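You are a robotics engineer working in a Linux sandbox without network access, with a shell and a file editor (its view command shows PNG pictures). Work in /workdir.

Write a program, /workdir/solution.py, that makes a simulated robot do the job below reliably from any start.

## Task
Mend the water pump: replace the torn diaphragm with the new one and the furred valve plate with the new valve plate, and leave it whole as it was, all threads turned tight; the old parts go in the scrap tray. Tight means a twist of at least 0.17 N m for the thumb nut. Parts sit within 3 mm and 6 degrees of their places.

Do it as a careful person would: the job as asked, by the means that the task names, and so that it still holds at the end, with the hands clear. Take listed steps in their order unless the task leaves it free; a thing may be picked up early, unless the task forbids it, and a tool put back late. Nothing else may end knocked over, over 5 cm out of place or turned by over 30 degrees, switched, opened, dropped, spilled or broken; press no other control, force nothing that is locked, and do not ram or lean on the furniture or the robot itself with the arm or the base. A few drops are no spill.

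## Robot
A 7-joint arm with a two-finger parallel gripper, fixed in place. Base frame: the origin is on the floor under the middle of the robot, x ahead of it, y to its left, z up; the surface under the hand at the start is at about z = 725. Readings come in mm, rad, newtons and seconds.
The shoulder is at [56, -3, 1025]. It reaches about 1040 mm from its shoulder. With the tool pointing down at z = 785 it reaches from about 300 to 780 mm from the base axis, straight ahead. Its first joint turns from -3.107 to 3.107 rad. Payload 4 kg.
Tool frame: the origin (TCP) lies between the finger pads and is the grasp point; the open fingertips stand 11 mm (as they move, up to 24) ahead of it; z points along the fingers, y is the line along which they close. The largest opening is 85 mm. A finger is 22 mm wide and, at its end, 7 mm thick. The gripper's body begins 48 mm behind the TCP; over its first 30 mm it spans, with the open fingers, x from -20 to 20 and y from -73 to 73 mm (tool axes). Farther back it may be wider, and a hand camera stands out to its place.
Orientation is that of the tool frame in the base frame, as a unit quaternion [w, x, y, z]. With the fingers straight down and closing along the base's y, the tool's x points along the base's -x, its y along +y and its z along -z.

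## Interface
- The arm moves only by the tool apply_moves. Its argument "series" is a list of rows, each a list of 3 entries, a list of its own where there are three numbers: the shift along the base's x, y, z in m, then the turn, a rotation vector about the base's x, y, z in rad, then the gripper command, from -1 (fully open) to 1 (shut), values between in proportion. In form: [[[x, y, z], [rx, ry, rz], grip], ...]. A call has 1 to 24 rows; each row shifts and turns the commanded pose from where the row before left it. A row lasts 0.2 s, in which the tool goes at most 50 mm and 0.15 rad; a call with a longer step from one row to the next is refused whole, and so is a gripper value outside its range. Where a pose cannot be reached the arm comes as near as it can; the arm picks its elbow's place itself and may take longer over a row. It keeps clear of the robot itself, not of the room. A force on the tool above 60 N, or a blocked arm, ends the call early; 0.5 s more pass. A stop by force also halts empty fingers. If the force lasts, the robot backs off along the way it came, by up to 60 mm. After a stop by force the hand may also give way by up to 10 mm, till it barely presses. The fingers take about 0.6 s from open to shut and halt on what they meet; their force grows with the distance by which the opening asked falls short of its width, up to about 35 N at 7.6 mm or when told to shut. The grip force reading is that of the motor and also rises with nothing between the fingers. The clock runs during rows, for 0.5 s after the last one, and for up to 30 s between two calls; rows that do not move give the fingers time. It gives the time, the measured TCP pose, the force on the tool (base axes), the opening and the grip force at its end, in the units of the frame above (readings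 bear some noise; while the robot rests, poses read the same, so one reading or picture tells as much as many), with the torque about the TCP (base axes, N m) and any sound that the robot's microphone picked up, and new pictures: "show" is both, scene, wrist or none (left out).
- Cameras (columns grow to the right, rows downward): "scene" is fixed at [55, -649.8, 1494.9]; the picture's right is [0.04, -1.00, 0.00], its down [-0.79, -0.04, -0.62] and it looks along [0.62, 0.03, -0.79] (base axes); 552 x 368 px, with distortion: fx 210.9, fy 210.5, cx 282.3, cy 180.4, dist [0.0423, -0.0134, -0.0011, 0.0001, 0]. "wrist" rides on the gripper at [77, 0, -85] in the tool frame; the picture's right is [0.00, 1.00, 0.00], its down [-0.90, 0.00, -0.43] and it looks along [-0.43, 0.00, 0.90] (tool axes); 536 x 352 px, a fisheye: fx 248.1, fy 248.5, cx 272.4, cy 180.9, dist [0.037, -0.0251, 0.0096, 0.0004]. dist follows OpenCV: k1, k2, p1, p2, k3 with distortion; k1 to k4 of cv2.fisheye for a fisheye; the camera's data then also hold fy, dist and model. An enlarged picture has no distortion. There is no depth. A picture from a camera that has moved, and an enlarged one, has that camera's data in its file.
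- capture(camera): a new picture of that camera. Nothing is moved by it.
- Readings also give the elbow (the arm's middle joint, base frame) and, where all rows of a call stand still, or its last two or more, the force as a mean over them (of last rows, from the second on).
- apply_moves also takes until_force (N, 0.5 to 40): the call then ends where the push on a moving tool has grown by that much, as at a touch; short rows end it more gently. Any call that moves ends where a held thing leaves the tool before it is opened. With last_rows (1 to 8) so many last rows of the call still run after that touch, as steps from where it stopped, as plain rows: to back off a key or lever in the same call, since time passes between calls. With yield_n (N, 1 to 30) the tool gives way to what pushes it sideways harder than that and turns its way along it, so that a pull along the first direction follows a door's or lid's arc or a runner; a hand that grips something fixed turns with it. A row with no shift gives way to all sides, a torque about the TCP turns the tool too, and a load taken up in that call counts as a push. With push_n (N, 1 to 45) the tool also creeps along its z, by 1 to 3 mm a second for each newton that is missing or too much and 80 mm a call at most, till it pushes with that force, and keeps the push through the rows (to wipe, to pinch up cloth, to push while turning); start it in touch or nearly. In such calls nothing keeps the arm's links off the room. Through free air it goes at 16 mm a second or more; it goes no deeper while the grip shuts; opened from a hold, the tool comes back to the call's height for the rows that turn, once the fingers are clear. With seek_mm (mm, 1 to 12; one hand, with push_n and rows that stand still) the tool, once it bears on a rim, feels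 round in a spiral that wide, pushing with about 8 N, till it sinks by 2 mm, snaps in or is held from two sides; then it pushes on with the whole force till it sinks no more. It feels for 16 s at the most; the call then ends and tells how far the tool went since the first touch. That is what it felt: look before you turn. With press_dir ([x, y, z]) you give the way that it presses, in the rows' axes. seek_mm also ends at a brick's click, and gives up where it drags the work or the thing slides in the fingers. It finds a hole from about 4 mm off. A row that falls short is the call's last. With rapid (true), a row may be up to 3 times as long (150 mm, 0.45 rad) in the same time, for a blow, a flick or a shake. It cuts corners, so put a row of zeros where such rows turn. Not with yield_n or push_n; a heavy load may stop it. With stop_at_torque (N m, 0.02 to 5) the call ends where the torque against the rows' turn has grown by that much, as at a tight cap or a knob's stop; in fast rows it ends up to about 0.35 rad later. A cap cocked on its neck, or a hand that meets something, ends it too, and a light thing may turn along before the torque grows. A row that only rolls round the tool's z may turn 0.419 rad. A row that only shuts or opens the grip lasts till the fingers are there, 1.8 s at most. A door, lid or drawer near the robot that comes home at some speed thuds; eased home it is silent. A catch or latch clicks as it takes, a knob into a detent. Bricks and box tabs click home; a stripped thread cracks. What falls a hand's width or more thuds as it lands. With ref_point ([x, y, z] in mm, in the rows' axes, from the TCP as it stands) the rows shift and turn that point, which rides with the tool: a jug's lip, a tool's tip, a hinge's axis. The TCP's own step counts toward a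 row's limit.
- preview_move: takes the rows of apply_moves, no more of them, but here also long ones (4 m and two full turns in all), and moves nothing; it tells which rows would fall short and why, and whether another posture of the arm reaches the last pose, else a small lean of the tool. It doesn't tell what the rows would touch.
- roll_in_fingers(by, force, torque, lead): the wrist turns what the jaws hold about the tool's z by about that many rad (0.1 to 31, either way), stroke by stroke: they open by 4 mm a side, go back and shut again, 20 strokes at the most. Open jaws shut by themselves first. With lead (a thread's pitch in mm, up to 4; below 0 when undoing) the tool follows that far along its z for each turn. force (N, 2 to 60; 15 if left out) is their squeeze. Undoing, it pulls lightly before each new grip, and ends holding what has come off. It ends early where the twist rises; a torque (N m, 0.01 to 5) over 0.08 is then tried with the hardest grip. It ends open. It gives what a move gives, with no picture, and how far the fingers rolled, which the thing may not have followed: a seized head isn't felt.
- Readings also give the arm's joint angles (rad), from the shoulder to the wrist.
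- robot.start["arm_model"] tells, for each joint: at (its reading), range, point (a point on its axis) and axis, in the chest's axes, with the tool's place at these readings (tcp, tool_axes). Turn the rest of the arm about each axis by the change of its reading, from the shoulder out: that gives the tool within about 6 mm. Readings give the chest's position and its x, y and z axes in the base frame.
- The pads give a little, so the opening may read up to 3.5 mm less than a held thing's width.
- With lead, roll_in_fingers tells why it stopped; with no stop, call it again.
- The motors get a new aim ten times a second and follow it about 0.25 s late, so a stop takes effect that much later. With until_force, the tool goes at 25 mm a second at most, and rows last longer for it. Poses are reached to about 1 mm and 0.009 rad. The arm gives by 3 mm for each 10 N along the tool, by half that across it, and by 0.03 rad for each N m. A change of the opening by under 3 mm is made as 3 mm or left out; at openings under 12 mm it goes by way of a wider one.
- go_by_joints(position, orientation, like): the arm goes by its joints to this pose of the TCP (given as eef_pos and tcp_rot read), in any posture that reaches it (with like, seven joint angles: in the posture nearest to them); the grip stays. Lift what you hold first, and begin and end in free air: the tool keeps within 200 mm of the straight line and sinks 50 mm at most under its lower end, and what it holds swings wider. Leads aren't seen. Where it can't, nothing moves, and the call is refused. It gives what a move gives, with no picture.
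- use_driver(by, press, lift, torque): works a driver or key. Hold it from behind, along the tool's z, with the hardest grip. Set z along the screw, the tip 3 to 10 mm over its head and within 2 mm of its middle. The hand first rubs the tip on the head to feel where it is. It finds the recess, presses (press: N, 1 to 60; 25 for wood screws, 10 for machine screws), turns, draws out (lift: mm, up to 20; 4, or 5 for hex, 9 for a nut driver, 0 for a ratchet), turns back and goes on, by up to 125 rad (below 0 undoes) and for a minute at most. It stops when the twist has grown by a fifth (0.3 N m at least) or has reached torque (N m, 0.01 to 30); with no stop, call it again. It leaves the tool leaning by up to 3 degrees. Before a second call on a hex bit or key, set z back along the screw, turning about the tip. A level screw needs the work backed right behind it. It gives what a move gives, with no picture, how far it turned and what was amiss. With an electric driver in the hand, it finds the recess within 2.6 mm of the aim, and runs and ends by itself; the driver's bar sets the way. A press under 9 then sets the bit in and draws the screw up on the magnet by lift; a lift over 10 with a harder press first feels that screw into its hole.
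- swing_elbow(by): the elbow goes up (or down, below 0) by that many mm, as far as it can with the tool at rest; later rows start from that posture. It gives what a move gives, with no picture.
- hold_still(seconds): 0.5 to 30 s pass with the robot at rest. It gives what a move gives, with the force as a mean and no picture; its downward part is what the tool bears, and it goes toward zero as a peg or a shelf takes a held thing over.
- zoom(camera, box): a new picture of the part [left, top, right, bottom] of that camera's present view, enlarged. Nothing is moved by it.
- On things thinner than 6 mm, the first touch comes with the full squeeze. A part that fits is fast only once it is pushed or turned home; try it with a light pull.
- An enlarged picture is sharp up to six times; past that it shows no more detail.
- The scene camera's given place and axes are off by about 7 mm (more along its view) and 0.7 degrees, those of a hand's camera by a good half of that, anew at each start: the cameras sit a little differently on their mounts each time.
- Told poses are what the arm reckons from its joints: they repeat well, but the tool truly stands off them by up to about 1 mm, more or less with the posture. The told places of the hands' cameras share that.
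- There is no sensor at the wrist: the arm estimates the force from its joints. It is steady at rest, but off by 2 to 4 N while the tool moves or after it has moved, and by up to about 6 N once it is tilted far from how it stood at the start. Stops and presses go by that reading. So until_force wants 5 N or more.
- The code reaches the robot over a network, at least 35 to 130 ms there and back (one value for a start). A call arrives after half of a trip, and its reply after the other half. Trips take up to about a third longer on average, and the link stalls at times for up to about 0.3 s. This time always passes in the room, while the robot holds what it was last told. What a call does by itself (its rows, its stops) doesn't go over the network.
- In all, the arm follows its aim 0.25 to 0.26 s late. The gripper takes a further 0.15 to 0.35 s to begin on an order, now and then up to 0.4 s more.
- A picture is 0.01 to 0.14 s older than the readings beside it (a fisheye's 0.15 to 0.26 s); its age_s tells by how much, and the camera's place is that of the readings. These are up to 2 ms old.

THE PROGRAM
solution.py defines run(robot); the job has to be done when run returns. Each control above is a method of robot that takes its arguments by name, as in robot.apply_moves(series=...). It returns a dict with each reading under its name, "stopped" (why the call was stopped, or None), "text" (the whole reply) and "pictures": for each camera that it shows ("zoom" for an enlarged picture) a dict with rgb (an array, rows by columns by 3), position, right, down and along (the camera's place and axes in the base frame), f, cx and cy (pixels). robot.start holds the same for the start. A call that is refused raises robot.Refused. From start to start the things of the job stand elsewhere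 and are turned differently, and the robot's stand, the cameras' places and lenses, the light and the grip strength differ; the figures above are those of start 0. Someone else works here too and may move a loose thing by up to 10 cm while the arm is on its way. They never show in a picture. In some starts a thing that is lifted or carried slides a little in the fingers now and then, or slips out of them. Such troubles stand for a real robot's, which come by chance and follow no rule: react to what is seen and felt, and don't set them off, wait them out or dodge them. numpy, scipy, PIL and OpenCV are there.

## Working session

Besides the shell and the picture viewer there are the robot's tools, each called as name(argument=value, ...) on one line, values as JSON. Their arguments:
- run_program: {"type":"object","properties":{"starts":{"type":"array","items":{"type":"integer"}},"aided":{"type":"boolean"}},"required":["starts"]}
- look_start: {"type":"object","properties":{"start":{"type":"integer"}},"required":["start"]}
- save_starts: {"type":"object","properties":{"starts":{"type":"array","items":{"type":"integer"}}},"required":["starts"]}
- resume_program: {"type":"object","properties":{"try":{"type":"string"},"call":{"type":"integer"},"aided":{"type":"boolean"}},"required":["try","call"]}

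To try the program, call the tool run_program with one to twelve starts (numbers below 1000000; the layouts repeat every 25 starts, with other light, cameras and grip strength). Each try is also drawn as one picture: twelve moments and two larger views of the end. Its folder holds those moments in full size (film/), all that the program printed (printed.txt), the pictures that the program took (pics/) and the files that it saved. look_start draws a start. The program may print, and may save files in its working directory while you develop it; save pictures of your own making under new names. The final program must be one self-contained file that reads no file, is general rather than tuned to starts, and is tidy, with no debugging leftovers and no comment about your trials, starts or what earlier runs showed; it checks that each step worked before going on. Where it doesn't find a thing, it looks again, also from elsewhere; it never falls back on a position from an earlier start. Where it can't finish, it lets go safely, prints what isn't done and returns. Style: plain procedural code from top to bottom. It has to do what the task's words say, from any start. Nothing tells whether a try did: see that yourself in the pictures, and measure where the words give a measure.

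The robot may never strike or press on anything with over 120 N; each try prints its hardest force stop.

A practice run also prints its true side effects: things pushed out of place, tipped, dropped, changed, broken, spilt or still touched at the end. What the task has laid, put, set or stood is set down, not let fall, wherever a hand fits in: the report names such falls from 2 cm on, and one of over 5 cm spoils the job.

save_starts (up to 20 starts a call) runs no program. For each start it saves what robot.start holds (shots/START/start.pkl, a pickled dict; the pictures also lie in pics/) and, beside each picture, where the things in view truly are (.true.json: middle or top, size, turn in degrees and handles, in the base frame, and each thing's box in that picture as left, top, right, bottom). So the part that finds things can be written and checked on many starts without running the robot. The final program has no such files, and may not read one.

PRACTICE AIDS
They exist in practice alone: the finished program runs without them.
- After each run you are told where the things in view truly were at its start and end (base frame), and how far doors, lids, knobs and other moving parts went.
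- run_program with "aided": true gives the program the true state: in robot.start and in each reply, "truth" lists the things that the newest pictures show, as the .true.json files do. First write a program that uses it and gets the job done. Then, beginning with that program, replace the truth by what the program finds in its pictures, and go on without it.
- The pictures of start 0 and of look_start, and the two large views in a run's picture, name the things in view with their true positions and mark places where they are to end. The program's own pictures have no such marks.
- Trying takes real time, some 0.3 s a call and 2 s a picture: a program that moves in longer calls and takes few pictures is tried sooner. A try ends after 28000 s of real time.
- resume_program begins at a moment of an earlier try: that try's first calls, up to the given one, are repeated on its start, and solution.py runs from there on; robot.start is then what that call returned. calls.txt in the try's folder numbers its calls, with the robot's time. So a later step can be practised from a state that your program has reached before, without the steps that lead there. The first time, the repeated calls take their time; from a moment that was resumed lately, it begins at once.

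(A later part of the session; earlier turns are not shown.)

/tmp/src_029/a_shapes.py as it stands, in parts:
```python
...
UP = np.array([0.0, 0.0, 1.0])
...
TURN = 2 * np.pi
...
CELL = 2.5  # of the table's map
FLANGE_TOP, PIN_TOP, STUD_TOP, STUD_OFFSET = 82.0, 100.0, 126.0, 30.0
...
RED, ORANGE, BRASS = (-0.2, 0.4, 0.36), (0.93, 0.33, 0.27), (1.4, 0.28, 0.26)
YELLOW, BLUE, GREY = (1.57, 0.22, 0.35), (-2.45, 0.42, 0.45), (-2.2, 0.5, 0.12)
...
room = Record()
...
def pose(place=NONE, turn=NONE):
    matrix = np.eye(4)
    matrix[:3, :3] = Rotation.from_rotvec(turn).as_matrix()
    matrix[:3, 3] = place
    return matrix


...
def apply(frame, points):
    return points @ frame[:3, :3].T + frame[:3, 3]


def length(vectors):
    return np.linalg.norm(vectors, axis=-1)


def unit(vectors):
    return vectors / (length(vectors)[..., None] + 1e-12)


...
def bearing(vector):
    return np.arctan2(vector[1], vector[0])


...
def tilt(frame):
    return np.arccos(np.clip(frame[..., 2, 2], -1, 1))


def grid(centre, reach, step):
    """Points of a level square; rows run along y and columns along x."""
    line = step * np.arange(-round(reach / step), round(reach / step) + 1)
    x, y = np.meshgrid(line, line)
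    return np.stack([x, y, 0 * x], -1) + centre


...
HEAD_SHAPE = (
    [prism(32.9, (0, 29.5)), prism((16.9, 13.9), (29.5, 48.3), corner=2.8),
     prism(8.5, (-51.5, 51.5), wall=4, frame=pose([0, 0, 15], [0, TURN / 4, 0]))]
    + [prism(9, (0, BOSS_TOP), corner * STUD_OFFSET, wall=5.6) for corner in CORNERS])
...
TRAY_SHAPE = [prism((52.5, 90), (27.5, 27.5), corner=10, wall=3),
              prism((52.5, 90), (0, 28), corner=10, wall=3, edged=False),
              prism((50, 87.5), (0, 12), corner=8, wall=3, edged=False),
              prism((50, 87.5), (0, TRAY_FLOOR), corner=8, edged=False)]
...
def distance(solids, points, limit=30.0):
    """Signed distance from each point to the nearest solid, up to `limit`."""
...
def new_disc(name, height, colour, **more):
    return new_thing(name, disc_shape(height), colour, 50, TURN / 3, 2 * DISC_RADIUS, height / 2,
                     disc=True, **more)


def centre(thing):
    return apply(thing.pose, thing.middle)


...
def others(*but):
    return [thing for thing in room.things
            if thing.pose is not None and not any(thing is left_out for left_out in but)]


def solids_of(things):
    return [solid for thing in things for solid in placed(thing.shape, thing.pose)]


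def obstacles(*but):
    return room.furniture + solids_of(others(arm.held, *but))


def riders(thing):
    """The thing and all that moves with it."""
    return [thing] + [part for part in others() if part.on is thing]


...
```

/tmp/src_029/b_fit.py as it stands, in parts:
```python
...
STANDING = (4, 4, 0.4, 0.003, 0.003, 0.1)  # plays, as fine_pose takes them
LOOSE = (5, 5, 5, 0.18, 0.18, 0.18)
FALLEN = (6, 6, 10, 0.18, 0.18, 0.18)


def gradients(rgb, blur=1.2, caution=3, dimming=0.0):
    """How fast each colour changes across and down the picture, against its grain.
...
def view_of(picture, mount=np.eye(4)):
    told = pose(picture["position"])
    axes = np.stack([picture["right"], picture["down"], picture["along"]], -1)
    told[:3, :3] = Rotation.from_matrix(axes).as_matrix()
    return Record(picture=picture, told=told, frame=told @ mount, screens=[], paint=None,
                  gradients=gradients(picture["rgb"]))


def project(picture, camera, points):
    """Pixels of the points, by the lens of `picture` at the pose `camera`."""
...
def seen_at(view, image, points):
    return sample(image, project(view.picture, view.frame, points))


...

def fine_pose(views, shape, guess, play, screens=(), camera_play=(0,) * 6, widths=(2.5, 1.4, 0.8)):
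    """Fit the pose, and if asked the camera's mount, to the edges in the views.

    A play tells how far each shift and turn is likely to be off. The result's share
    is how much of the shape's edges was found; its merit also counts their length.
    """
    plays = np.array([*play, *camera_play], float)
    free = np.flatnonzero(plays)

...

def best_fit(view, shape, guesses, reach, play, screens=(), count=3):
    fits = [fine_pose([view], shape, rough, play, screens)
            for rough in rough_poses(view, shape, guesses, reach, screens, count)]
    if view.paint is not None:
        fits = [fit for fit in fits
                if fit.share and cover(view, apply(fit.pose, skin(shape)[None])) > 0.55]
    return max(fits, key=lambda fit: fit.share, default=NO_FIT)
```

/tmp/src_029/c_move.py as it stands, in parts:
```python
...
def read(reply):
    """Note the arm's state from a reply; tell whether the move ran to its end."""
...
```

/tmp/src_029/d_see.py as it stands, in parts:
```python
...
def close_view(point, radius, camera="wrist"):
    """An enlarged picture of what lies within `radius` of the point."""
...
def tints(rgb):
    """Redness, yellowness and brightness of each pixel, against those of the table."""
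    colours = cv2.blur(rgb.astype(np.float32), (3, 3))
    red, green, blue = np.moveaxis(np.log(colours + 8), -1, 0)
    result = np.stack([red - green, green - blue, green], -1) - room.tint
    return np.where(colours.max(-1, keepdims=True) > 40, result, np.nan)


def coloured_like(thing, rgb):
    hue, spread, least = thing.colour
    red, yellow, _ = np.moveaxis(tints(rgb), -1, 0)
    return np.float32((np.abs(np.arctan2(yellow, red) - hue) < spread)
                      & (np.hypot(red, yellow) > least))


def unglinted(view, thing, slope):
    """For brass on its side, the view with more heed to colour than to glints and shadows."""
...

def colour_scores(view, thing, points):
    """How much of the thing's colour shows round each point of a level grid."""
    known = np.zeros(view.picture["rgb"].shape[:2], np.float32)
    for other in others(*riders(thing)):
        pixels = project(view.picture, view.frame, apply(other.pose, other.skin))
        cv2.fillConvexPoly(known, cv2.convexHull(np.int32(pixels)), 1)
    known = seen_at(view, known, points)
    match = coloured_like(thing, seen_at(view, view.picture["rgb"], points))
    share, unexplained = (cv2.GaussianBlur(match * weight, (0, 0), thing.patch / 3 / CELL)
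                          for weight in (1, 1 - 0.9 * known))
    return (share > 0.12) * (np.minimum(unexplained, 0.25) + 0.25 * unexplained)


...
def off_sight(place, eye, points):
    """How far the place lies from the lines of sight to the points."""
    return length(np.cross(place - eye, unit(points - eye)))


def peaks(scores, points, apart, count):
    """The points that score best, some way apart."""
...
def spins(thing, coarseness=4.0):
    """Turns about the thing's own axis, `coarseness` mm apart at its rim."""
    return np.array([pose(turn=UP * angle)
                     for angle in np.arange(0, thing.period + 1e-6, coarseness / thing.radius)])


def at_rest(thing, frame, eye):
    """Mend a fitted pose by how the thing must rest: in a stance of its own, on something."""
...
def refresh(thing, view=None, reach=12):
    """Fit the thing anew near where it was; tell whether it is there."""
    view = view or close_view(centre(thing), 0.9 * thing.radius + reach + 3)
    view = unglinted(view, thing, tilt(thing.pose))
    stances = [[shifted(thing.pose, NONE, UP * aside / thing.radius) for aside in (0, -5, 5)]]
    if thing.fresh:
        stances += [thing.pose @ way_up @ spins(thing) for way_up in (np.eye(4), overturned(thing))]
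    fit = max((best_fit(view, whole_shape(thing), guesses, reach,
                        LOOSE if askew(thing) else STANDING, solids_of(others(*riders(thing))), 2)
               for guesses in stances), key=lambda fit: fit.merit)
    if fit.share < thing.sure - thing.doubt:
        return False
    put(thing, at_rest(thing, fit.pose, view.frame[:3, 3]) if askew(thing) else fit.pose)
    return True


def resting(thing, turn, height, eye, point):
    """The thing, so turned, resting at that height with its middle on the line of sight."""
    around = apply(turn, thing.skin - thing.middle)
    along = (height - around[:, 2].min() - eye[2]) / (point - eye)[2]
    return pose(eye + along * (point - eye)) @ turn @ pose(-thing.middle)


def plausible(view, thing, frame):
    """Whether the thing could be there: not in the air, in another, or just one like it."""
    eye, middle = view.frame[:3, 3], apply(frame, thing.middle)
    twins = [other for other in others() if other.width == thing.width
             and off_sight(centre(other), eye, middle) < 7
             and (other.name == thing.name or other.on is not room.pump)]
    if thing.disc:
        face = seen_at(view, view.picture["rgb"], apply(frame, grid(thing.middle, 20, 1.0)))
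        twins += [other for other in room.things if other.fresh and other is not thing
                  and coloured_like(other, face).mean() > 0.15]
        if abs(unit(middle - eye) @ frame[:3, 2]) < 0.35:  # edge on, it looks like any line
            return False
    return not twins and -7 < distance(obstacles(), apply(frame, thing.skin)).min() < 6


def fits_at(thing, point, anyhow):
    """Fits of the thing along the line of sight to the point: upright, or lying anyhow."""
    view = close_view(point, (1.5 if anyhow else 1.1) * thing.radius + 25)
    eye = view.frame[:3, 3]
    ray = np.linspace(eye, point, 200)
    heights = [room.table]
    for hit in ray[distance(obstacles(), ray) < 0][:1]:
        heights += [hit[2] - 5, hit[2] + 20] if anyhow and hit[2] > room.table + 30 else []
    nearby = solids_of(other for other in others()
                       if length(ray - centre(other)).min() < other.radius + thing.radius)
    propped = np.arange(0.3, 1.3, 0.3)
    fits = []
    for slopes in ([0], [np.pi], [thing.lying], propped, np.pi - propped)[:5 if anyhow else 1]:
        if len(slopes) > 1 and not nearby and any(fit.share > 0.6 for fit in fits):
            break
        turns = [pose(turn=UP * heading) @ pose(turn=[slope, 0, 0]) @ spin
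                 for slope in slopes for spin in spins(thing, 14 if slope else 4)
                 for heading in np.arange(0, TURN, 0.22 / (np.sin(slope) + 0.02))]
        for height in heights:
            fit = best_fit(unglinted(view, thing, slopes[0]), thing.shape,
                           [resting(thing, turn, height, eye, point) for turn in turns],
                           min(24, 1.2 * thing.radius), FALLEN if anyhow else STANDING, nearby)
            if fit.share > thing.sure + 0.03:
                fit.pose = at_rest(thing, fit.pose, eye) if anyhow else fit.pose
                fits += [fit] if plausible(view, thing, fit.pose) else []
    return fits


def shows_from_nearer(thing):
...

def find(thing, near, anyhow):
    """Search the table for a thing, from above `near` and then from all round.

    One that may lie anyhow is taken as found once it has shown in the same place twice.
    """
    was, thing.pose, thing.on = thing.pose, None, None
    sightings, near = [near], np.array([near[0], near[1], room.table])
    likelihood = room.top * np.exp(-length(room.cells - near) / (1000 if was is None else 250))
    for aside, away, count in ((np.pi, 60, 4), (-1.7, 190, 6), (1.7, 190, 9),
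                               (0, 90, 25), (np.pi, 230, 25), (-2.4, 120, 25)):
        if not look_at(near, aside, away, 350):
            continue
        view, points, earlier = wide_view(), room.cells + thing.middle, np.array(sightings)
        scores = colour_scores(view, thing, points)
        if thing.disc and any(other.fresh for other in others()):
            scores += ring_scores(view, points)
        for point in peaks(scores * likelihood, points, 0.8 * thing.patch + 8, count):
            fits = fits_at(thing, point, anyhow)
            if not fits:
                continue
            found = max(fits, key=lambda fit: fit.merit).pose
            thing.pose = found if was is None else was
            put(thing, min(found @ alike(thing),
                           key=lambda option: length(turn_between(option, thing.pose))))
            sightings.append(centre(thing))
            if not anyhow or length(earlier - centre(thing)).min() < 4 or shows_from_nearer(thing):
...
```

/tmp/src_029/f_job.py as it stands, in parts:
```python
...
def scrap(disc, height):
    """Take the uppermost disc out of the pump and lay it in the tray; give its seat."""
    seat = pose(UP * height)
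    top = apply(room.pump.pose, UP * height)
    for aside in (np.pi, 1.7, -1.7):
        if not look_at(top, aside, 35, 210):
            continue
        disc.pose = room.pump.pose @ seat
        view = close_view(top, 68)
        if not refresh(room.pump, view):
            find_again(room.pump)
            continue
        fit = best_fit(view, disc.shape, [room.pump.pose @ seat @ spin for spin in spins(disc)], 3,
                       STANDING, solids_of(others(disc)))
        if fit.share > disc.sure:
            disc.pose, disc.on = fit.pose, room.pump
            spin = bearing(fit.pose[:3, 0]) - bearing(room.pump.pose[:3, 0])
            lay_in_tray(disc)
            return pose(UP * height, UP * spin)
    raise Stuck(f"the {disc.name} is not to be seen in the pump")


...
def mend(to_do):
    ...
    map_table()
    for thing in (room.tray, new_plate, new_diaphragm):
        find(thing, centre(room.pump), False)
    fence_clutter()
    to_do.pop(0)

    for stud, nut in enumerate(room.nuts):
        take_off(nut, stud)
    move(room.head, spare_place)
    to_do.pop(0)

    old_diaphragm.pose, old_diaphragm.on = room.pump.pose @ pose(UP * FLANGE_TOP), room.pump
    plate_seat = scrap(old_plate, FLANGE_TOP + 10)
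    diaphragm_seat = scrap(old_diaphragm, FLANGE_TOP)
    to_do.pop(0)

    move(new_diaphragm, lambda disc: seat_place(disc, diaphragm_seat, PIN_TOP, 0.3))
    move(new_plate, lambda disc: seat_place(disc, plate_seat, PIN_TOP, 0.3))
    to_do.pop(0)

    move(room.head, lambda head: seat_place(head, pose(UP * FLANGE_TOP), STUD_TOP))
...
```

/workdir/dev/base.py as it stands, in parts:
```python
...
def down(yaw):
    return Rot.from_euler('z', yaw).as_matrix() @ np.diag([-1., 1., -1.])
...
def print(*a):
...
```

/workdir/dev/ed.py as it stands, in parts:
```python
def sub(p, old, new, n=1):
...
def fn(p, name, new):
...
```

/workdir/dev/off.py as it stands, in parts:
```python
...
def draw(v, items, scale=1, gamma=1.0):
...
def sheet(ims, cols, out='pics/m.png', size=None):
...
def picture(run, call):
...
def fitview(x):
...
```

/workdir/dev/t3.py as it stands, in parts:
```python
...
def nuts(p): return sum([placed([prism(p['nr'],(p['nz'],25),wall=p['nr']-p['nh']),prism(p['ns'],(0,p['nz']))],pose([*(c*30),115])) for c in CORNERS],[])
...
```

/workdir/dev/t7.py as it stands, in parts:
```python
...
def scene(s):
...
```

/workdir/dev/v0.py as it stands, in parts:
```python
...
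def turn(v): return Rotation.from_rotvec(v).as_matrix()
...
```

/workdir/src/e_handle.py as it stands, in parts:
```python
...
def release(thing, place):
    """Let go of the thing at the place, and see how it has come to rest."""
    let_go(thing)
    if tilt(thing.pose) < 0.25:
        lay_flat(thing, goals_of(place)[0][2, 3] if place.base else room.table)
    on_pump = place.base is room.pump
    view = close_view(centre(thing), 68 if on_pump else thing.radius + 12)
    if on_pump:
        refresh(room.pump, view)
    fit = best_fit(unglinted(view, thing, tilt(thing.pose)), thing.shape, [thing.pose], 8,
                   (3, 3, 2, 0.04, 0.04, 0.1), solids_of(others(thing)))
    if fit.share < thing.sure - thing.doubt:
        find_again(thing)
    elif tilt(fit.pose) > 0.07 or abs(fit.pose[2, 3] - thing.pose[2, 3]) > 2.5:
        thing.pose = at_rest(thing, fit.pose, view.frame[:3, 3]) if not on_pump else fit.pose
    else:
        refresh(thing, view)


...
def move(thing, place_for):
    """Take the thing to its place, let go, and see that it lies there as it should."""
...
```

```bash
cd /workdir && sed -n '/!DROP furred valve plate at\[ 470.3 -498.3/,/!DROP furred valve plate at\[ 415/p' runs/033_start50/log.txt | cut -c1-190 | awk 'NR<14 || /fit0|find |refresh|nearer|take_hold/' | head -48; echo; sed -n '/!DROP furred valve plate/,/< scrap/p' runs/033_start413/log.txt | cut -c1-190 | awk 'NR<9 || /fit0|find |refresh|nearer|take_hold/' | head -24; echo;  sed -n '/!DROP torn/,/< scrap/p' runs/033_start54/log.txt | cut -c1-190 | awk 'NR<9 || /fit0|find |refresh|nearer|take_hold/' | head -22
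```

```text
   756 #264     !DROP furred valve plate at[ 470.3 -498.3  857. ] tilt0 err[ 0.3  0.7 34. ] dyaw-0.9 truetilt0
   756 #264    < lift RAISED Slipped('induced') hand[ 470.3 -498.5  872.4] lean0 j7=-0.18/0.10 w=0.0
   756 #264   < pick RAISED Slipped('induced') hand[ 470.3 -498.5  872.4] lean0 j7=-0.18/0.10 w=0.0
   756 #264   > find_again furred valve plate
   756 #264    > find furred valve plate [ 470.3 -498.3  857. ] True
   759 #268     - fits_at furred valve plate [ 475.3 -423.6  731.1] True = []  q0.16@268 .22 .78 .79 .36 24s
   759 #269     - fits_at furred valve plate [ 645.3 -238.6  731.1] True = []  q0.00@269 .22 .26 .00 .26 .33 .44 .46 .53 .39 .30 .35 .34 .51 .30 67s
   759 #270     - fits_at furred valve plate [ 342.8 -283.6  731.1] True = []  q0.13@270 .11 .34 .34 .35 28s
   759 #271     - fits_at furred valve plate [ 492.8 -266.1  731.1] True = []  q0.25@271 .10 .64 .00 .64 13s
   816 #275     - fits_at furred valve plate [ 457.8 -521.1  731.1] True = []  q0.25@275 .24 .37 .41 .65 20s
   816 #276     - fits_at furred valve plate [ 392.8 -513.6  731.1] True = []  q0.18@276 .26 .29 .51 .77 28s
   816 #277     - fits_at furred valve plate [ 400.3 -588.6  731.1] True = []  q0.90@277 .86 .30 .90 .71 26s
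   816 #278     - fits_at furred valve plate [ 300.3 -326.1  731.1] True = []  q0.09@278 .12 .11 .61 .63 19s
  1218 #343     - fits_at furred valve plate [ 535.3 -508.6  731.1] True = [fit0.70]  q0.19@343 .31 .31 .24 .70 .35 .12 .36 .41 .00 .29 .38 .70 .32 .40 37s
  1506 #351      - refresh furred valve plate = False at[ 468.1 -495.2  808.7] tilt180 err[ -1.9   3.8 -14.3] dyaw-40.4 truetilt0  q0.30@351 
  1510 #353      - refresh furred valve plate = True at[ 469.1 -498.2  829. ] tilt168 err[-0.9  0.8  6. ] dyaw-36.8 truetilt0  q0.62@353 
  1510 #353     - shows_from_nearer furred valve plate = True at[ 469.1 -498.2  829. ] tilt168 err[-0.9  0.8  6. ] dyaw-36.8 truetilt0  q0.30@351 q0.62@353 30s
  1510 #353    < find furred valve plate [ 470.3 -498.3  857. ] True =  at[ 469.1 -498.2  829. ] tilt168 err[-0.9  0.8  6. ] dyaw-36.8 truetilt0   1428s
  1514 #355    - refresh furred valve plate = True at[ 470.4 -499.1  823. ] tilt180 err[ 0.4 -0.1  0. ] dyaw-44.8 truetilt0  q0.75@355 
  1518 #357    - refresh furred valve plate = True at[ 470.2 -499.   823.1] tilt180 err[ 0.2 -0.   0.1] dyaw-54.0 truetilt0  q0.72@357 
  1525 #362    - take_hold furred valve plate = True at[ 470.2 -499.   823.1] tilt180 err[ 0.2 -0.   0.1] dyaw-54.0 truetilt0 hand[ 470.1 -499.1  838.3] lean0 j7=-1.19/-1.35 w=57.5 q0.59@362
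  1532 #366    > find furred valve plate [ 470.3 -498.8  872.1] True
  2047 #448     - fits_at furred valve plate [ 492.8 -528.6  731.1] True = [fit0.73 fit0.69]  q0.00@448 .73 .45 .00 .69 .37 .00 .57 .52 .00 .76 .74 .00 .46 .37 46s
  2457 #451      - refresh furred valve plate = True at[ 470.1 -498.4  822.9] tilt0 err[ 0.1  0.6 -0.1] dyaw-0.2 truetilt0  q0.80@451 
  2457 #451     - shows_from_nearer furred valve plate = True at[ 470.1 -498.4  822.9] tilt0 err[ 0.1  0.6 -0.1] dyaw-0.2 truetilt0  q0.80@451 17s
  2457 #451    < find furred valve plate [ 470.3 -498.8  872.1] True =  at[ 470.1 -498.4  822.9] tilt0 err[ 0.1  0.6 -0.1] dyaw-0.2 truetilt0   1457s
  2462 #453    - refresh furred valve plate = True at[ 470.2 -498.3  823. ] tilt0 err[0.2 0.7 0. ] dyaw-0.2 truetilt0  q0.78@453 
  2470 #458    - take_hold furred valve plate = True at[ 470.2 -498.3  823. ] tilt0 err[ 0.2 -0.3  0. ] dyaw-0.2 truetilt0 hand[ 470.4 -498.3  838.7] lean0 j7=0.41/0.32 w=55.9 q0.69@458 q0.6

  1031 #413     !DROP furred valve plate at[ 257.2 -498.3  861.9] tilt0 err[-0.8  0.7 38.9] dyaw0.1 truetilt0
  1031 #413    < lift RAISED Slipped('induced') hand[ 257.8 -498.5  875.5] lean0 j7=0.35/0.15 w=0.0
  1031 #413   < pick RAISED Slipped('induced') hand[ 257.8 -498.5  875.5] lean0 j7=0.35/0.15 w=0.0
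  1031 #413   > find_again furred valve plate
  1031 #413    > find furred valve plate [ 257.2 -498.3  861.9] True
  1034 #417     - fits_at furred valve plate [ 408.1 -628.5  730.9] True = []  q0.27@417 .24 .55 .77 .42 19s
  1034 #418     - fits_at furred valve plate [ 443.1 -591.   730.9] True = []  q0.22@418 .29 .49 .47 .43 31s
  1034 #419     - fits_at furred valve plate [ 373.1 -666.   730.9] True = []  q0.25@419 .32 .44 .78 .46 21s
  1246 #468     - fits_at furred valve plate [ 283.1 -488.5  730.9] True = [fit0.56 fit0.57]  q0.26@468 .31 .41 .00 .27 .56 .34 .81 .82 .34 .33 .57 .34 .50 .46 39s
  1500 #471      - refresh furred valve plate = True at[ 257.4 -499.   822.9] tilt0 err[-0.6 -0.  -0.1] dyaw-0.1 truetilt0  q0.81@471 
  1500 #471     - shows_from_nearer furred valve plate = True at[ 257.4 -499.   822.9] tilt0 err[-0.6 -0.  -0.1] dyaw-0.1 truetilt0  q0.81@471 18s
  1500 #471    < find furred valve plate [ 257.2 -498.3  861.9] True =  at[ 257.4 -499.   822.9] tilt0 err[-0.6 -0.  -0.1] dyaw-0.1 truetilt0   877s
  1504 #473    - refresh furred valve plate = True at[ 257.5 -498.7  823. ] tilt0 err[-0.5  0.3 -0. ] dyaw-0.1 truetilt0  q0.75@473 
  1513 #480    - take_hold furred valve plate = True at[ 257.5 -498.7  823. ] tilt0 err[-0.5  0.3 -0. ] dyaw-0.1 truetilt0 hand[ 258.1 -499.4  838.9] lean0 j7=0.81/0.66 w=56.2 q0.68@480 q0.6
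  1521 #484    - refresh scrap tray  = True at[  45.7 -710.7  739.8] tilt0 err[-0.3  0.3 10.8] dyaw0.0 truetiltNone  q0.55@484 
  1532 #494    - refresh furred valve plate  = True at[  10.1 -676.5  735.3] tilt0 err[ 0.1 -0.5  0.3] dyaw-0.1 truetilt0  q0.66@494 

   727 #290    !DROP torn diaphragm at[ 238.2 -524.8  871. ] tilt0 err[ 2.2  1.2 41. ] dyaw-6.0 truetilt42
   727 #290   < bring RAISED Slipped('induced') hand[ 238.1 -524.5  888. ] lean5 j7=-0.05/0.47 w=0.0
   727 #290   > find_again torn diaphragm
   727 #290    > find torn diaphragm [ 238.2 -524.8  871. ] True
   730 #294     - fits_at torn diaphragm [ 237.6 -563.7  729.8] True = []  q0.26@294 .48 .19 .31 .47 28s
   730 #295     - fits_at torn diaphragm [ 270.1 -421.2  729.8] True = []  q0.16@295 .27 .22 .80 .24 41s
   730 #296     - fits_at torn diaphragm [ 410.1 -671.2  729.8] True = []  q0.17@296 .16 .56 .78 .49 35s
   730 #297     - fits_at torn diaphragm [ 325.1 -326.2  729.8] True = []  q0.17@297 .10 .30 .35 .24 30s
   932 #342     - fits_at torn diaphragm [ 230.1 -473.7  729.8] True = [fit0.77]  q0.00@342 .22 .25 .00 .26 .25 .00 .35 .44 .00 .64 .61 .00 .77 .33 39s
  1195 #345      - refresh torn diaphragm = True at[ 235.7 -526.1  828.6] tilt138 err[-0.3 -0.1 -1.4] dyaw36.7 truetilt42  q0.76@345 
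  1195 #345     - shows_from_nearer torn diaphragm = True at[ 235.7 -526.1  828.6] tilt138 err[-0.3 -0.1 -1.4] dyaw36.7 truetilt42  q0.76@345 17s
  1195 #345    < find torn diaphragm [ 238.2 -524.8  871. ] True =  at[ 235.7 -526.1  828.6] tilt138 err[-0.3 -0.1 -1.4] dyaw36.7 truetilt42   1212s
  1203 #348    - refresh torn diaphragm = True at[ 235.1 -526.2  829.5] tilt139 err[-0.9 -0.2 -0.5] dyaw31.7 truetilt42  q0.82@348 
  1213 #357    - take_hold torn diaphragm = True at[ 235.1 -526.2  829.5] tilt139 err[-0.9 -0.2  0.5] dyaw31.7 truetilt42 hand[ 226.4 -521.5  842.9] lean22 j7=-1.99/-1.61 w=55.6 q0.74@357 q0
  1222 #360    - refresh scrap tray  = True at[  45.2 -710.2  739. ] tilt0 err[-0.8  0.8 10. ] dyaw0.1 truetiltNone  q0.61@360 
```

```bash
cd /workdir && cp -r src /tmp/src_033 && grep -n "unglinted" src/*.py && python3 - <<'EOF'
exec(open('dev/ed.py').read())
fn('src/d_see.py', 'unglinted', '''def unglinted(view, thing, frame):
    """For brass on its side, the view with more heed to colour than to glints and shadows.

    That is of no use against the tray, which has much the same colour.
    """
    sight = np.linspace(view.frame[:3, 3], apply(frame, thing.middle), 100)
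    if (thing.colour is not BRASS or abs(tilt(frame) - TURN / 4) > 1.4
            or distance(solids_of([room.tray]), sight).min() < 15):
        return view
    rgb = view.picture["rgb"]
    brush = cv2.getStructuringElement(cv2.MORPH_ELLIPSE, (21, 21))
    paint = cv2.morphologyEx(coloured_like(thing, rgb), cv2.MORPH_CLOSE, brush)
    return Record(**{**vars(view), "gradients": gradients(rgb, 1.5, dimming=0.8),
                     "paint": paint * (1 - covered_by(view, [room.tray]))})
''')
fn('src/d_see.py', 'colour_scores', '''def covered_by(view, things):
    """The pixels that lie within the outlines of the things."""
    mask = np.zeros(view.picture["rgb"].shape[:2], np.float32)
    for thing in things:
        pixels = project(view.picture, view.frame, apply(thing.pose, thing.skin))
        cv2.fillConvexPoly(mask, cv2.convexHull(np.int32(pixels)), 1)
    return mask


def colour_scores(view, thing, points):
    """How much of the thing's colour shows round each point of a level grid."""
    known = seen_at(view, covered_by(view, others(*riders(thing))), points)
    plan_view = seen_at(view, view.picture["rgb"], points)
    match = coloured_like(thing, plan_view)
    if thing.colour is BRASS:  # its glints are white
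        match[(plan_view[..., :2].min(-1) > 245) & (known == 0)] = 1
    share, unexplained = (cv2.GaussianBlur(match * weight, (0, 0), thing.patch / 3 / CELL)
                          for weight in (1, 1 - 0.9 * known))
    return (share > 0.12) * (np.minimum(unexplained, 0.25) + 0.25 * unexplained)
''')
sub('src/d_see.py', 'view = unglinted(view, thing, tilt(thing.pose))', 'view = unglinted(view, thing, thing.pose)')
sub('src/e_handle.py', 'unglinted(view, thing, tilt(thing.pose))', 'unglinted(view, thing, thing.pose)')
fn('src/d_see.py', 'fits_at', '''def fits_at(thing, point, anyhow):
    """Fits of the thing along the line of sight to the point: upright, or lying anyhow."""
    view = close_view(point, (1.5 if anyhow else 1.1) * thing.radius + 25)
    eye = view.frame[:3, 3]
    ray = np.linspace(eye, point, 200)
    ledge = [*ray[distance(obstacles(), ray) < 0], point - thing.middle][0][2]
    heights = [room.table] + ([ledge - 5, ledge + 20] if anyhow and ledge > room.table + 30 else [])
    nearby = solids_of(other for other in others()
                       if length(ray - centre(other)).min() < other.radius + thing.radius)
    propped = np.arange(0.3, 1.3, 0.3)
    fits = []
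    for slopes in ([0], [np.pi], [thing.lying], propped, np.pi - propped)[:5 if anyhow else 1]:
        if len(slopes) > 1 and not nearby and any(fit.share > 0.6 for fit in fits):
            break
        turns = [pose(turn=UP * heading) @ pose(turn=[slope, 0, 0]) @ spin
                 for slope in slopes for spin in spins(thing, 14 if slope else 4)
                 for heading in np.arange(0, TURN, 0.22 / (np.sin(slope) + 0.02))]
        if thing is room.head:  # its edges look alike from below, but it is known by its red top
            turns = [turn for turn in turns if turn[:3, 2] @ unit(eye - point) > -0.3]
        for height in heights if turns else ():
            guesses = [resting(thing, turn, height, eye, point) for turn in turns]
            fit = best_fit(unglinted(view, thing, guesses[0]), thing.shape, guesses,
                           min(24, 1.2 * thing.radius), FALLEN if anyhow else STANDING, nearby)
            if fit.share > thing.sure + 0.03:
                fit.pose = at_rest(thing, fit.pose, eye) if anyhow else fit.pose
                fits += [fit] if plausible(view, thing, fit.pose) else []
    return fits
''')
sub('src/d_see.py', '''def find(thing, near, anyhow):
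    """Search the table for a thing, from above `near` and then from all round.

    One that may lie anyhow is taken as found once it has shown in the same place twice.
    """
    was, thing.pose, thing.on = thing.pose, None, None
    sightings, near = [near], np.array([near[0], near[1], room.table])
''', '''def find(thing, near, anyhow):
    """Search the table for a thing, from above `near` and then from all round.

    One that may lie anyhow is first looked for where it would land if it fell straight down.
    It is taken as found once it has shown in the same place twice.
    """
    was, thing.pose, thing.on = thing.pose, None, None
    fall = np.linspace(near, [near[0], near[1], room.table], 100)
    landing = fall[distance(obstacles(), fall) < thing.middle[2]][:1] if anyhow else []
    sightings, near = [near], fall[-1]
''')
sub('src/d_see.py', '''        for point in peaks(scores * likelihood, points, 0.8 * thing.patch + 8, count):
''', '''        for point in [*landing, *peaks(scores * likelihood, points, 0.8 * thing.patch + 8, count)]:
''')
sub('src/f_job.py', '''    move(room.head, spare_place)
    to_do.pop(0)

    old_diaphragm.pose, old_diaphragm.on = room.pump.pose @ pose(UP * FLANGE_TOP), room.pump
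''', '''    for disc, height in ((old_diaphragm, FLANGE_TOP), (old_plate, FLANGE_TOP + 10)):
        disc.pose, disc.on = room.pump.pose @ pose(UP * height), room.pump
    move(room.head, spare_place)
    to_do.pop(0)

''')
EOF
awk 'length > 100' src/*.py; sed -n '/!DROP pump head at\[ 267.7/,/< move/p' runs/033_start413/log.txt | cut -c1-200 | grep -E 'fits_at|refresh|take_hold|plan|lift|lower'; grep -h -E "refresh pump (head )? ?=|refresh pump  " runs/033_start24/log.txt | cut -c1-150 | sed -n 5,16p
```

```text
src/d_see.py:64:def unglinted(view, thing, slope):
src/d_see.py:145:    view = unglinted(view, thing, tilt(thing.pose))
src/d_see.py:199:            fit = best_fit(unglinted(view, thing, slopes[0]), thing.shape,
src/e_handle.py:324:    fit = best_fit(unglinted(view, thing, tilt(thing.pose)), thing.shape, [thing.pose], 8,
   877 #369    - fits_at pump head [ 298.1 -568.5  749. ] True = []  q0.24@369 .22 .27 .26 .37 177s
   877 #370    - fits_at pump head [ 318.1 -543.5  749. ] True = []  q0.22@370 .22 .17 .28 .45 187s
   877 #371    - fits_at pump head [ 285.6 -538.5  749. ] True = [fit0.59 fit0.59]  q0.23@371 .25 .33 .23 .23 .28 .49 .33 .33 .29 .30 .59 .45 .31 .59 356s
   971 #374     - refresh pump head = True at[ 265.6 -497.4  863.3] tilt21 err[-0.4  0.6 -0.7] dyaw-0.5 truetilt21  q0.79@374 
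   971 #374  - plan pump head slope0 lean 11>10 roll -2.5>-0.1 goal[ 510.6 -348.5  724.9] 0s
   979 #377   - refresh pump head = True at[ 266.1 -498.   863.9] tilt21 err[ 0.1 -0.  -0.1] dyaw-0.5 truetilt21  q0.75@377 
   979 #377   - plan pump head slope0 lean 12>10 roll -2.5>-0.1 goal[ 510.6 -348.5  724.9] 0s
   988 #386   - take_hold pump head = True at[ 266.1 -498.   863.9] tilt21 err[ 0.1 -0.  -1.1] dyaw-0.5 truetilt21 hand[ 274.6 -505.8  894.3] lean11 j7=-2.11/-2.54 w=33.9 q0.64@386 q0.64@386 
   991 #387   - lift pump head = True at[ 265.6 -497.2  894. ] tilt21 err[-0.4  0.8 -1. ] dyaw-0.5 truetilt21 hand[ 274.3 -505.7  924.2] lean11 j7=-2.13/-2.54 w=33.9  
   991 #387   - plan pump head slope0 lean 11>10 roll -2.5>-0.1 goal[ 510.6 -348.5  724.9] 0s
   999 #391   - plan pump head slope0 lean 10>10 roll -0.1>-0.1 goal[ 510.6 -348.5  724.9] 0s
  1005 #396   - lower pump head   = True at[ 510.9 -348.8  749.4] tilt0 err[-0.1  0.2 -0.6] dyaw-0.3 truetilt0 hand[ 510.9 -348.4  782. ] lean10 j7=0.04/-0.11 w=33.9 F[-0.1,-1.2,-0.7]z782.0 6s
  1008 #399   - refresh pump head  = True at[ 511.2 -348.1  748.7] tilt0 err[ 0.2 -0.1 -1.3] dyaw-0.2 truetilt0  q0.68@399 
   575 #205   - refresh pump head = True at[ 257.3 -499.   831.7] tilt0 err[-0.7 -1.  -0.3] dyaw-0.5 truetilt0  q0.75@205 
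   622 #219     - refresh pump head = True at[ 256.5 -498.9  831.7] tilt0 err[-1.5  0.1 -0.3] dyaw0.1 truetilt0  q0.83@219 
   631 #222   - refresh pump head = True at[ 256.7 -498.5  831.7] tilt0 err[-1.3  0.5 -0.3] dyaw0.2 truetilt0  q0.73@222 
   656 #239   - refresh pump head  = True at[ 417.2 -257.   749.5] tilt0 err[ 0.2 -1.  -0.5] dyaw0.1 truetilt0  q0.76@239 
   661 #242  - refresh pump  = True at[ 257.1 -498.9  788.5] tilt0 err[-0.9  0.1  0.5] dyaw0.5 truetilt0  q0.84@242 
   699 #267  - refresh pump  = True at[ 256.6 -498.6  788.5] tilt0 err[-1.4  0.4  0.5] dyaw0.5 truetilt0  q0.77@267 
   836 #348   - refresh pump  = True at[ 257.4 -498.8  788.5] tilt0 err[-0.6  0.2  0.5] dyaw0.5 truetilt0  q0.70@348 
   846 #354   - refresh pump  = True at[ 256.8 -499.   788.5] tilt0 err[-1.2  0.   0.5] dyaw0.5 truetilt0  q0.80@354 
   923 #404   - refresh pump  = True at[ 256.7 -499.1  788.6] tilt0 err[-1.3 -0.1  0.6] dyaw0.5 truetilt0  q0.81@404 
   934 #415   - refresh pump  = True at[ 256.9 -498.9  788.4] tilt0 err[-1.1  0.1  0.4] dyaw0.5 truetilt0  q0.84@415 
   940 #417   - refresh pump head = True at[ 417.2 -256.8  749.7] tilt0 err[ 0.2 -0.8 -0.3] dyaw0.1 truetilt0  q0.73@417 
   961 #433    - refresh pump head  = True at[ 418.  -257.4  749.4] tilt0 err[-0.  -0.4 -0.6] dyaw-0.1 truetilt0  q0.80@433 
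```

```bash
cd /workdir && python3 - <<'EOF'
exec(open('dev/ed.py').read())
sub('src/d_see.py', '''def plausible(view, thing, frame):
    """Whether the thing could be there: not in the air, in another, or just one like it."""
    eye, middle = view.frame[:3, 3], apply(frame, thing.middle)
    twins = [other for other in others() if other.width == thing.width
             and off_sight(centre(other), eye, middle) < 7
             and (other.name == thing.name or other.on is not room.pump)]
''', '''def plausible(view, thing, seen, frame):
    """Whether the thing as seen could rest so: not in the air, in another, or just one like it."""
    eye, middle = view.frame[:3, 3], apply(seen, thing.middle)
    twins = [other for other in others() if other.width == thing.width
             and off_sight(centre(other), eye, middle) < 7
             and not (other.disc and other.on is room.pump and (middle - centre(other))[2] > 5.5)]
''')
sub('src/d_see.py', '''                fit.pose = at_rest(thing, fit.pose, eye) if anyhow else fit.pose
                fits += [fit] if plausible(view, thing, fit.pose) else []
''', '''                seen, fit.pose = fit.pose, at_rest(thing, fit.pose, eye) if anyhow else fit.pose
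                fits += [fit] if plausible(view, thing, seen, fit.pose) else []
''')
sub('src/f_job.py', '''        disc.pose = room.pump.pose @ seat
        view = close_view(top, 68)
''', '''        view = close_view(top, 68)
''')
sub('src/f_job.py', '''            disc.pose, disc.on = fit.pose, room.pump
''', '''            disc.pose = fit.pose
''')
EOF
cat > dev/t31.py <<'EOF'
__name__ = 'x'
exec(open('/workdir/dev/t7.py').read())
scene(4)
for nut in room.nuts: nut.on = None; nut.pose = None
head = room.head; head.on = None; head.pose = None
rng = np.random.default_rng(0)
for run, call, c in (('033_start4', 255, (231, -464, 847)), ('033_start413', 371, (266, -498, 864))):
    xs = [x for x in fits('runs/' + run) if x.call == call and x.fit.share and tilt(x.fit.pose) < 1 and tilt(x.fit.pose) > .2]
    x = min(xs, key=lambda x: length(apply(x.fit.pose, head.middle) - c)); v = fitview(x); scr = solids_of([room.pump])
    f = x.fit
    for k in range(3): f = fine_pose([v], HEAD_SHAPE, f.pose, FALLEN, scr, widths=(6, 4, 2.5, 1.4, .8))
    print(run, x.fit.share, f.share, apply(f.pose, head.middle), np.degrees(tilt(f.pose)))
    m = apply(f.pose, head.middle)
    G = [pose(m + rng.normal(0, 1, 3) * (1.5, 1.5, 8), rng.normal(0, 0.1, 3)) @ pose(-m) @ f.pose for k in range(20)]
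    for w in ((2.5, 1.4, .8), (4, 2.5, 1.4, .8), (6, 4, 2.5, 1.4, .8), (6, 5, 4, 2.5, 1.4, .8), (2.5, 2.5, 2.5, 1.4, .8)):
        t = time.time(); r = np.array([fine_pose([v], HEAD_SHAPE, g, FALLEN, scr, widths=w).share for g in G]); print(w, (r > 0.9 * f.share).mean(), (r > .43).mean(), f'{(time.time() - t) / 20:.1f}s', flush=True)
EOF
python3 dev/t31.py
```

```text
033_start4 0.32325829968629055 0.3519018939548886 [ 231.33 -462.65  848.7 ] 33.86372286717836
(2.5, 1.4, 0.8) 0.1 0.0 0.1s
(4, 2.5, 1.4, 0.8) 0.25 0.0 0.1s
(6, 4, 2.5, 1.4, 0.8) 0.4 0.0 0.1s
(6, 5, 4, 2.5, 1.4, 0.8) 0.55 0.05 0.2s
(2.5, 2.5, 2.5, 1.4, 0.8) 0.15 0.0 0.1s
033_start413 0.5880549931907421 0.7397690427515596 [ 265.39 -497.16  863.02] 21.03647574571176
(2.5, 1.4, 0.8) 0.1 0.15 0.1s
(4, 2.5, 1.4, 0.8) 0.65 0.65 0.1s
(6, 4, 2.5, 1.4, 0.8) 0.9 0.9 0.1s
(6, 5, 4, 2.5, 1.4, 0.8) 0.95 0.95 0.1s
(2.5, 2.5, 2.5, 1.4, 0.8) 0.45 0.5 0.1s
```

```bash
cd /workdir && python3 - <<'EOF'
exec(open('dev/ed.py').read())
sub('src/b_fit.py', '''def best_fit(view, shape, guesses, reach, play, screens=(), count=3):
    fits = [fine_pose([view], shape, rough, play, screens)
''', '''def best_fit(view, shape, guesses, reach, play, screens=(), count=3, widths=WIDTHS):
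    fits = [fine_pose([view], shape, rough, play, screens, widths=widths)
''')
sub('src/b_fit.py', 'camera_play=(0,) * 6, widths=(2.5, 1.4, 0.8)):', 'camera_play=(0,) * 6, widths=WIDTHS):')
sub('src/b_fit.py', '''FALLEN = (6, 6, 10, 0.18, 0.18, 0.18)
''', '''FALLEN = (6, 6, 10, 0.18, 0.18, 0.18)
WIDTHS = (2.5, 1.4, 0.8)  # how far off an edge is looked for, round by round
''')
sub('src/d_see.py', '''    propped = np.arange(0.3, 1.3, 0.3)
    fits = []
''', '''    propped = np.arange(0.3, 1.3, 0.3)
    effort = {"count": 12, "widths": (6, 5, 4, *WIDTHS)} if thing is room.head else {}
    fits = []
''')
sub('src/d_see.py', '''                           min(24, 1.2 * thing.radius), FALLEN if anyhow else STANDING, nearby)
''', '''                           min(24, 1.2 * thing.radius), FALLEN if anyhow else STANDING, nearby,
                           **effort)
''')
EOF
cat > dev/t32.py <<'EOF'
__name__ = 'x'
exec(open('/workdir/dev/t7.py').read())
scene(4)
for nut in room.nuts: nut.on = None; nut.pose = None
head = room.head; head.on = None; head.pose = None
for n, h, z in (('d', 10, 82), ('p', 12, 92)): new_disc(n, h, GREY, pose=room.pump.pose @ pose(UP * z), on=room.pump)
_bf = best_fit
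def best_fit(*a, **k):
    r = _bf(*a, **k); print(f'{r.share:.2f}', end=' ', flush=True); return r
run, call, c = [('033_start4', 255, (245, -475, 860)), ('033_start413', 369, (268, -491, 860)), ('033_start4', 237, (268, -485, 860))][int(sys.argv[1])]
v = fitview([x for x in fits('runs/' + run) if x.call == call][0]); close_view = lambda *a: v
t = time.time(); r = fits_at(head, np.array(c, float), True)
print(run, call, [(round(f.share, 2), round(f.merit), apply(f.pose, head.middle), round(np.degrees(tilt(f.pose))), round(np.degrees(bearing(f.pose[:3, 0])))) for f in r], f'{time.time() - t:.0f}s')
EOF
(echo 0; echo 1; echo 2) | OMP_NUM_THREADS=1 timeout 570 xargs -P 3 -I{} sh -c 'python3 dev/t32.py {} > /tmp/o{}.txt 2>&1'; cat /tmp/o0.txt /tmp/o1.txt /tmp/o2.txt
```

```text
0.52 0.32 0.25 0.52 0.35 0.33 0.38 0.76 0.25 0.55 0.37 0.46 033_start4 255 [(np.float64(0.76), 241, array([ 232.72, -463.42,  846.4 ]), 26, -104)] 242s
0.27 0.75 0.75 0.49 0.39 0.45 0.36 0.75 0.34 0.47 0.33 0.39 033_start413 369 [(np.float64(0.75), 228, array([ 265.38, -497.13,  862.99]), 21, 59), (np.float64(0.75), 227, array([ 265.37, -497.12,  863.02]), 21, 59), (np.float64(0.75), 228, array([ 265.37, -497.12,  863.03]), 21, 59)] 238s
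0.46 0.82 0.82 0.42 0.66 0.58 0.50 0.82 0.25 0.44 0.44 0.36 033_start4 237 [(np.float64(0.82), 285, array([ 264.51, -478.72,  853.09]), 0, 47), (np.float64(0.82), 283, array([ 264.51, -478.72,  853.14]), 0, 47), (np.float64(0.66), 129, array([ 249.1 , -463.46,  867.9 ]), 90, 45), (np.float64(0.82), 286, array([ 264.51, -478.72,  853.1 ]), 0, 47), (np.float64(0.44), 22, array([ 248.09, -491.45,  877.49]), 107, 19)] 249s
```

```bash
cd /workdir && grep -h "refresh pump head.*True" runs/02[0-7]_*/log.txt runs/03*/log.txt | grep -o 'q0\.[0-9]*' | sort | awk '{a[NR]=$1} END{print NR, a[1], a[2], a[3], a[int(NR*.03)], a[int(NR*.1)], a[int(NR/2)], a[NR]}'; cat > dev/t33.py <<'EOF'
__name__ = 'x'
exec(open('/workdir/dev/t7.py').read())
scene(4)
run = 'runs/033_start13'; X = fits(run)
room.tray.pose = pose([46, -711, 725], UP * np.radians(-135))
import re
P = [np.array(m.split(), float) for m in re.findall(r'< take_off thumb nut \d = +at\[([^\]]*)\]', open(run + '/log.txt').read())]
for nut, p in zip(room.nuts, P): nut.on = None; nut.pose = pose(p - nut.middle)
nut = room.nuts[0]; print(P); nut.pose = None
x = [x for x in X if x.call == 436][0]; z = fitview(x); mount = np.linalg.inv(z.told) @ z.frame
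v = view_of(picture(run, 435), mount); points = room.cells + nut.middle
room.tint = room.tint + np.nanmedian(tints(seen_at(v, v.picture['rgb'], room.cells))[(room.space > 30) & (length(room.cells - [392, -381, 725]) < 150)], axis=0)
sc = colour_scores(v, nut, points) * room.top * np.exp(-length(room.cells - [392, -381, 725]) / 250)
print(peaks(sc, points, 28, 5))
_bf = best_fit
def best_fit(*a, **k):
    r = _bf(*a, **k); print(f'{r.share:.2f}', end=' ', flush=True); return r
for call, c in ((439, (55.6, -826, 737.5)), (443, (81.7, -788.7, 737.5)), (457, (-51.9, -686, 737.5)), (458, (0.6, -738.5, 737.5)), (460, (-1.4, -722.8, 737.5))):
    v = fitview([x for x in X if x.call == call][0]); close_view = lambda *a: v
    print(call, [round(f.share, 2) for f in fits_at(nut, np.array(c), True)])
EOF
python3 dev/t33.py
```

```text
340 q0.59 q0.60 q0.61 q0.62 q0.65 q0.70 q0.85
[array([ 391.3, -380.7,  737.4]), array([  82.6, -467.2,  737.4]), array([ 454.1, -459.6,  737.4]), array([ 382.3, -299. ,  737.5])]
[array([ 440.59, -366.01,  737.5 ]), array([ 463.09, -591.01,  737.5 ]), array([ 413.09, -643.51,  737.5 ]), array([ 440.59, -608.51,  737.5 ]), array([ 390.59, -671.01,  737.5 ])]
0.25 0.15 0.40 0.34 0.27 439 []
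0.33 0.14 0.24 0.37 0.36 443 []
0.07 0.21 0.48 0.45 0.66 457 [np.float64(0.66)]
0.18 0.25 0.50 0.29 0.18 458 []
0.09 0.17 0.47 0.48 0.16 460 []
```

```bash
cd /workdir && cat >> dev/t33.py <<'EOF'
v = fitview([x for x in X if x.call == 457][0]); r = fits_at(nut, np.array((-51.9, -686, 737.5)), True)
u = unglinted(v, nut, r[0].pose); print(apply(r[0].pose, nut.middle), np.degrees(tilt(r[0].pose)), u.paint is None, room.tint)
w = view_of(picture(run, 435), mount); im = w.picture['rgb'].copy()
for p in peaks(sc, points, 28, 5): cv2.circle(im, tuple(int(a) for a in project(w.picture, w.frame, p)), 12, (0, 255, 0), 1)
sheet([draw(v, [(nut.shape, r[0].pose), (TRAY_SHAPE, room.tray.pose)]), np.uint8(np.dstack([coloured_like(nut, v.picture['rgb']) * 255] * 3)), im], 3, size=500)
EOF
python3 dev/t33.py | tail -1
```

```text
0.07 0.21 0.48 0.45 0.66 [ -45.88 -664.46  740.51] 111.16952082371152 True [0.19 0.25 5.09]
```

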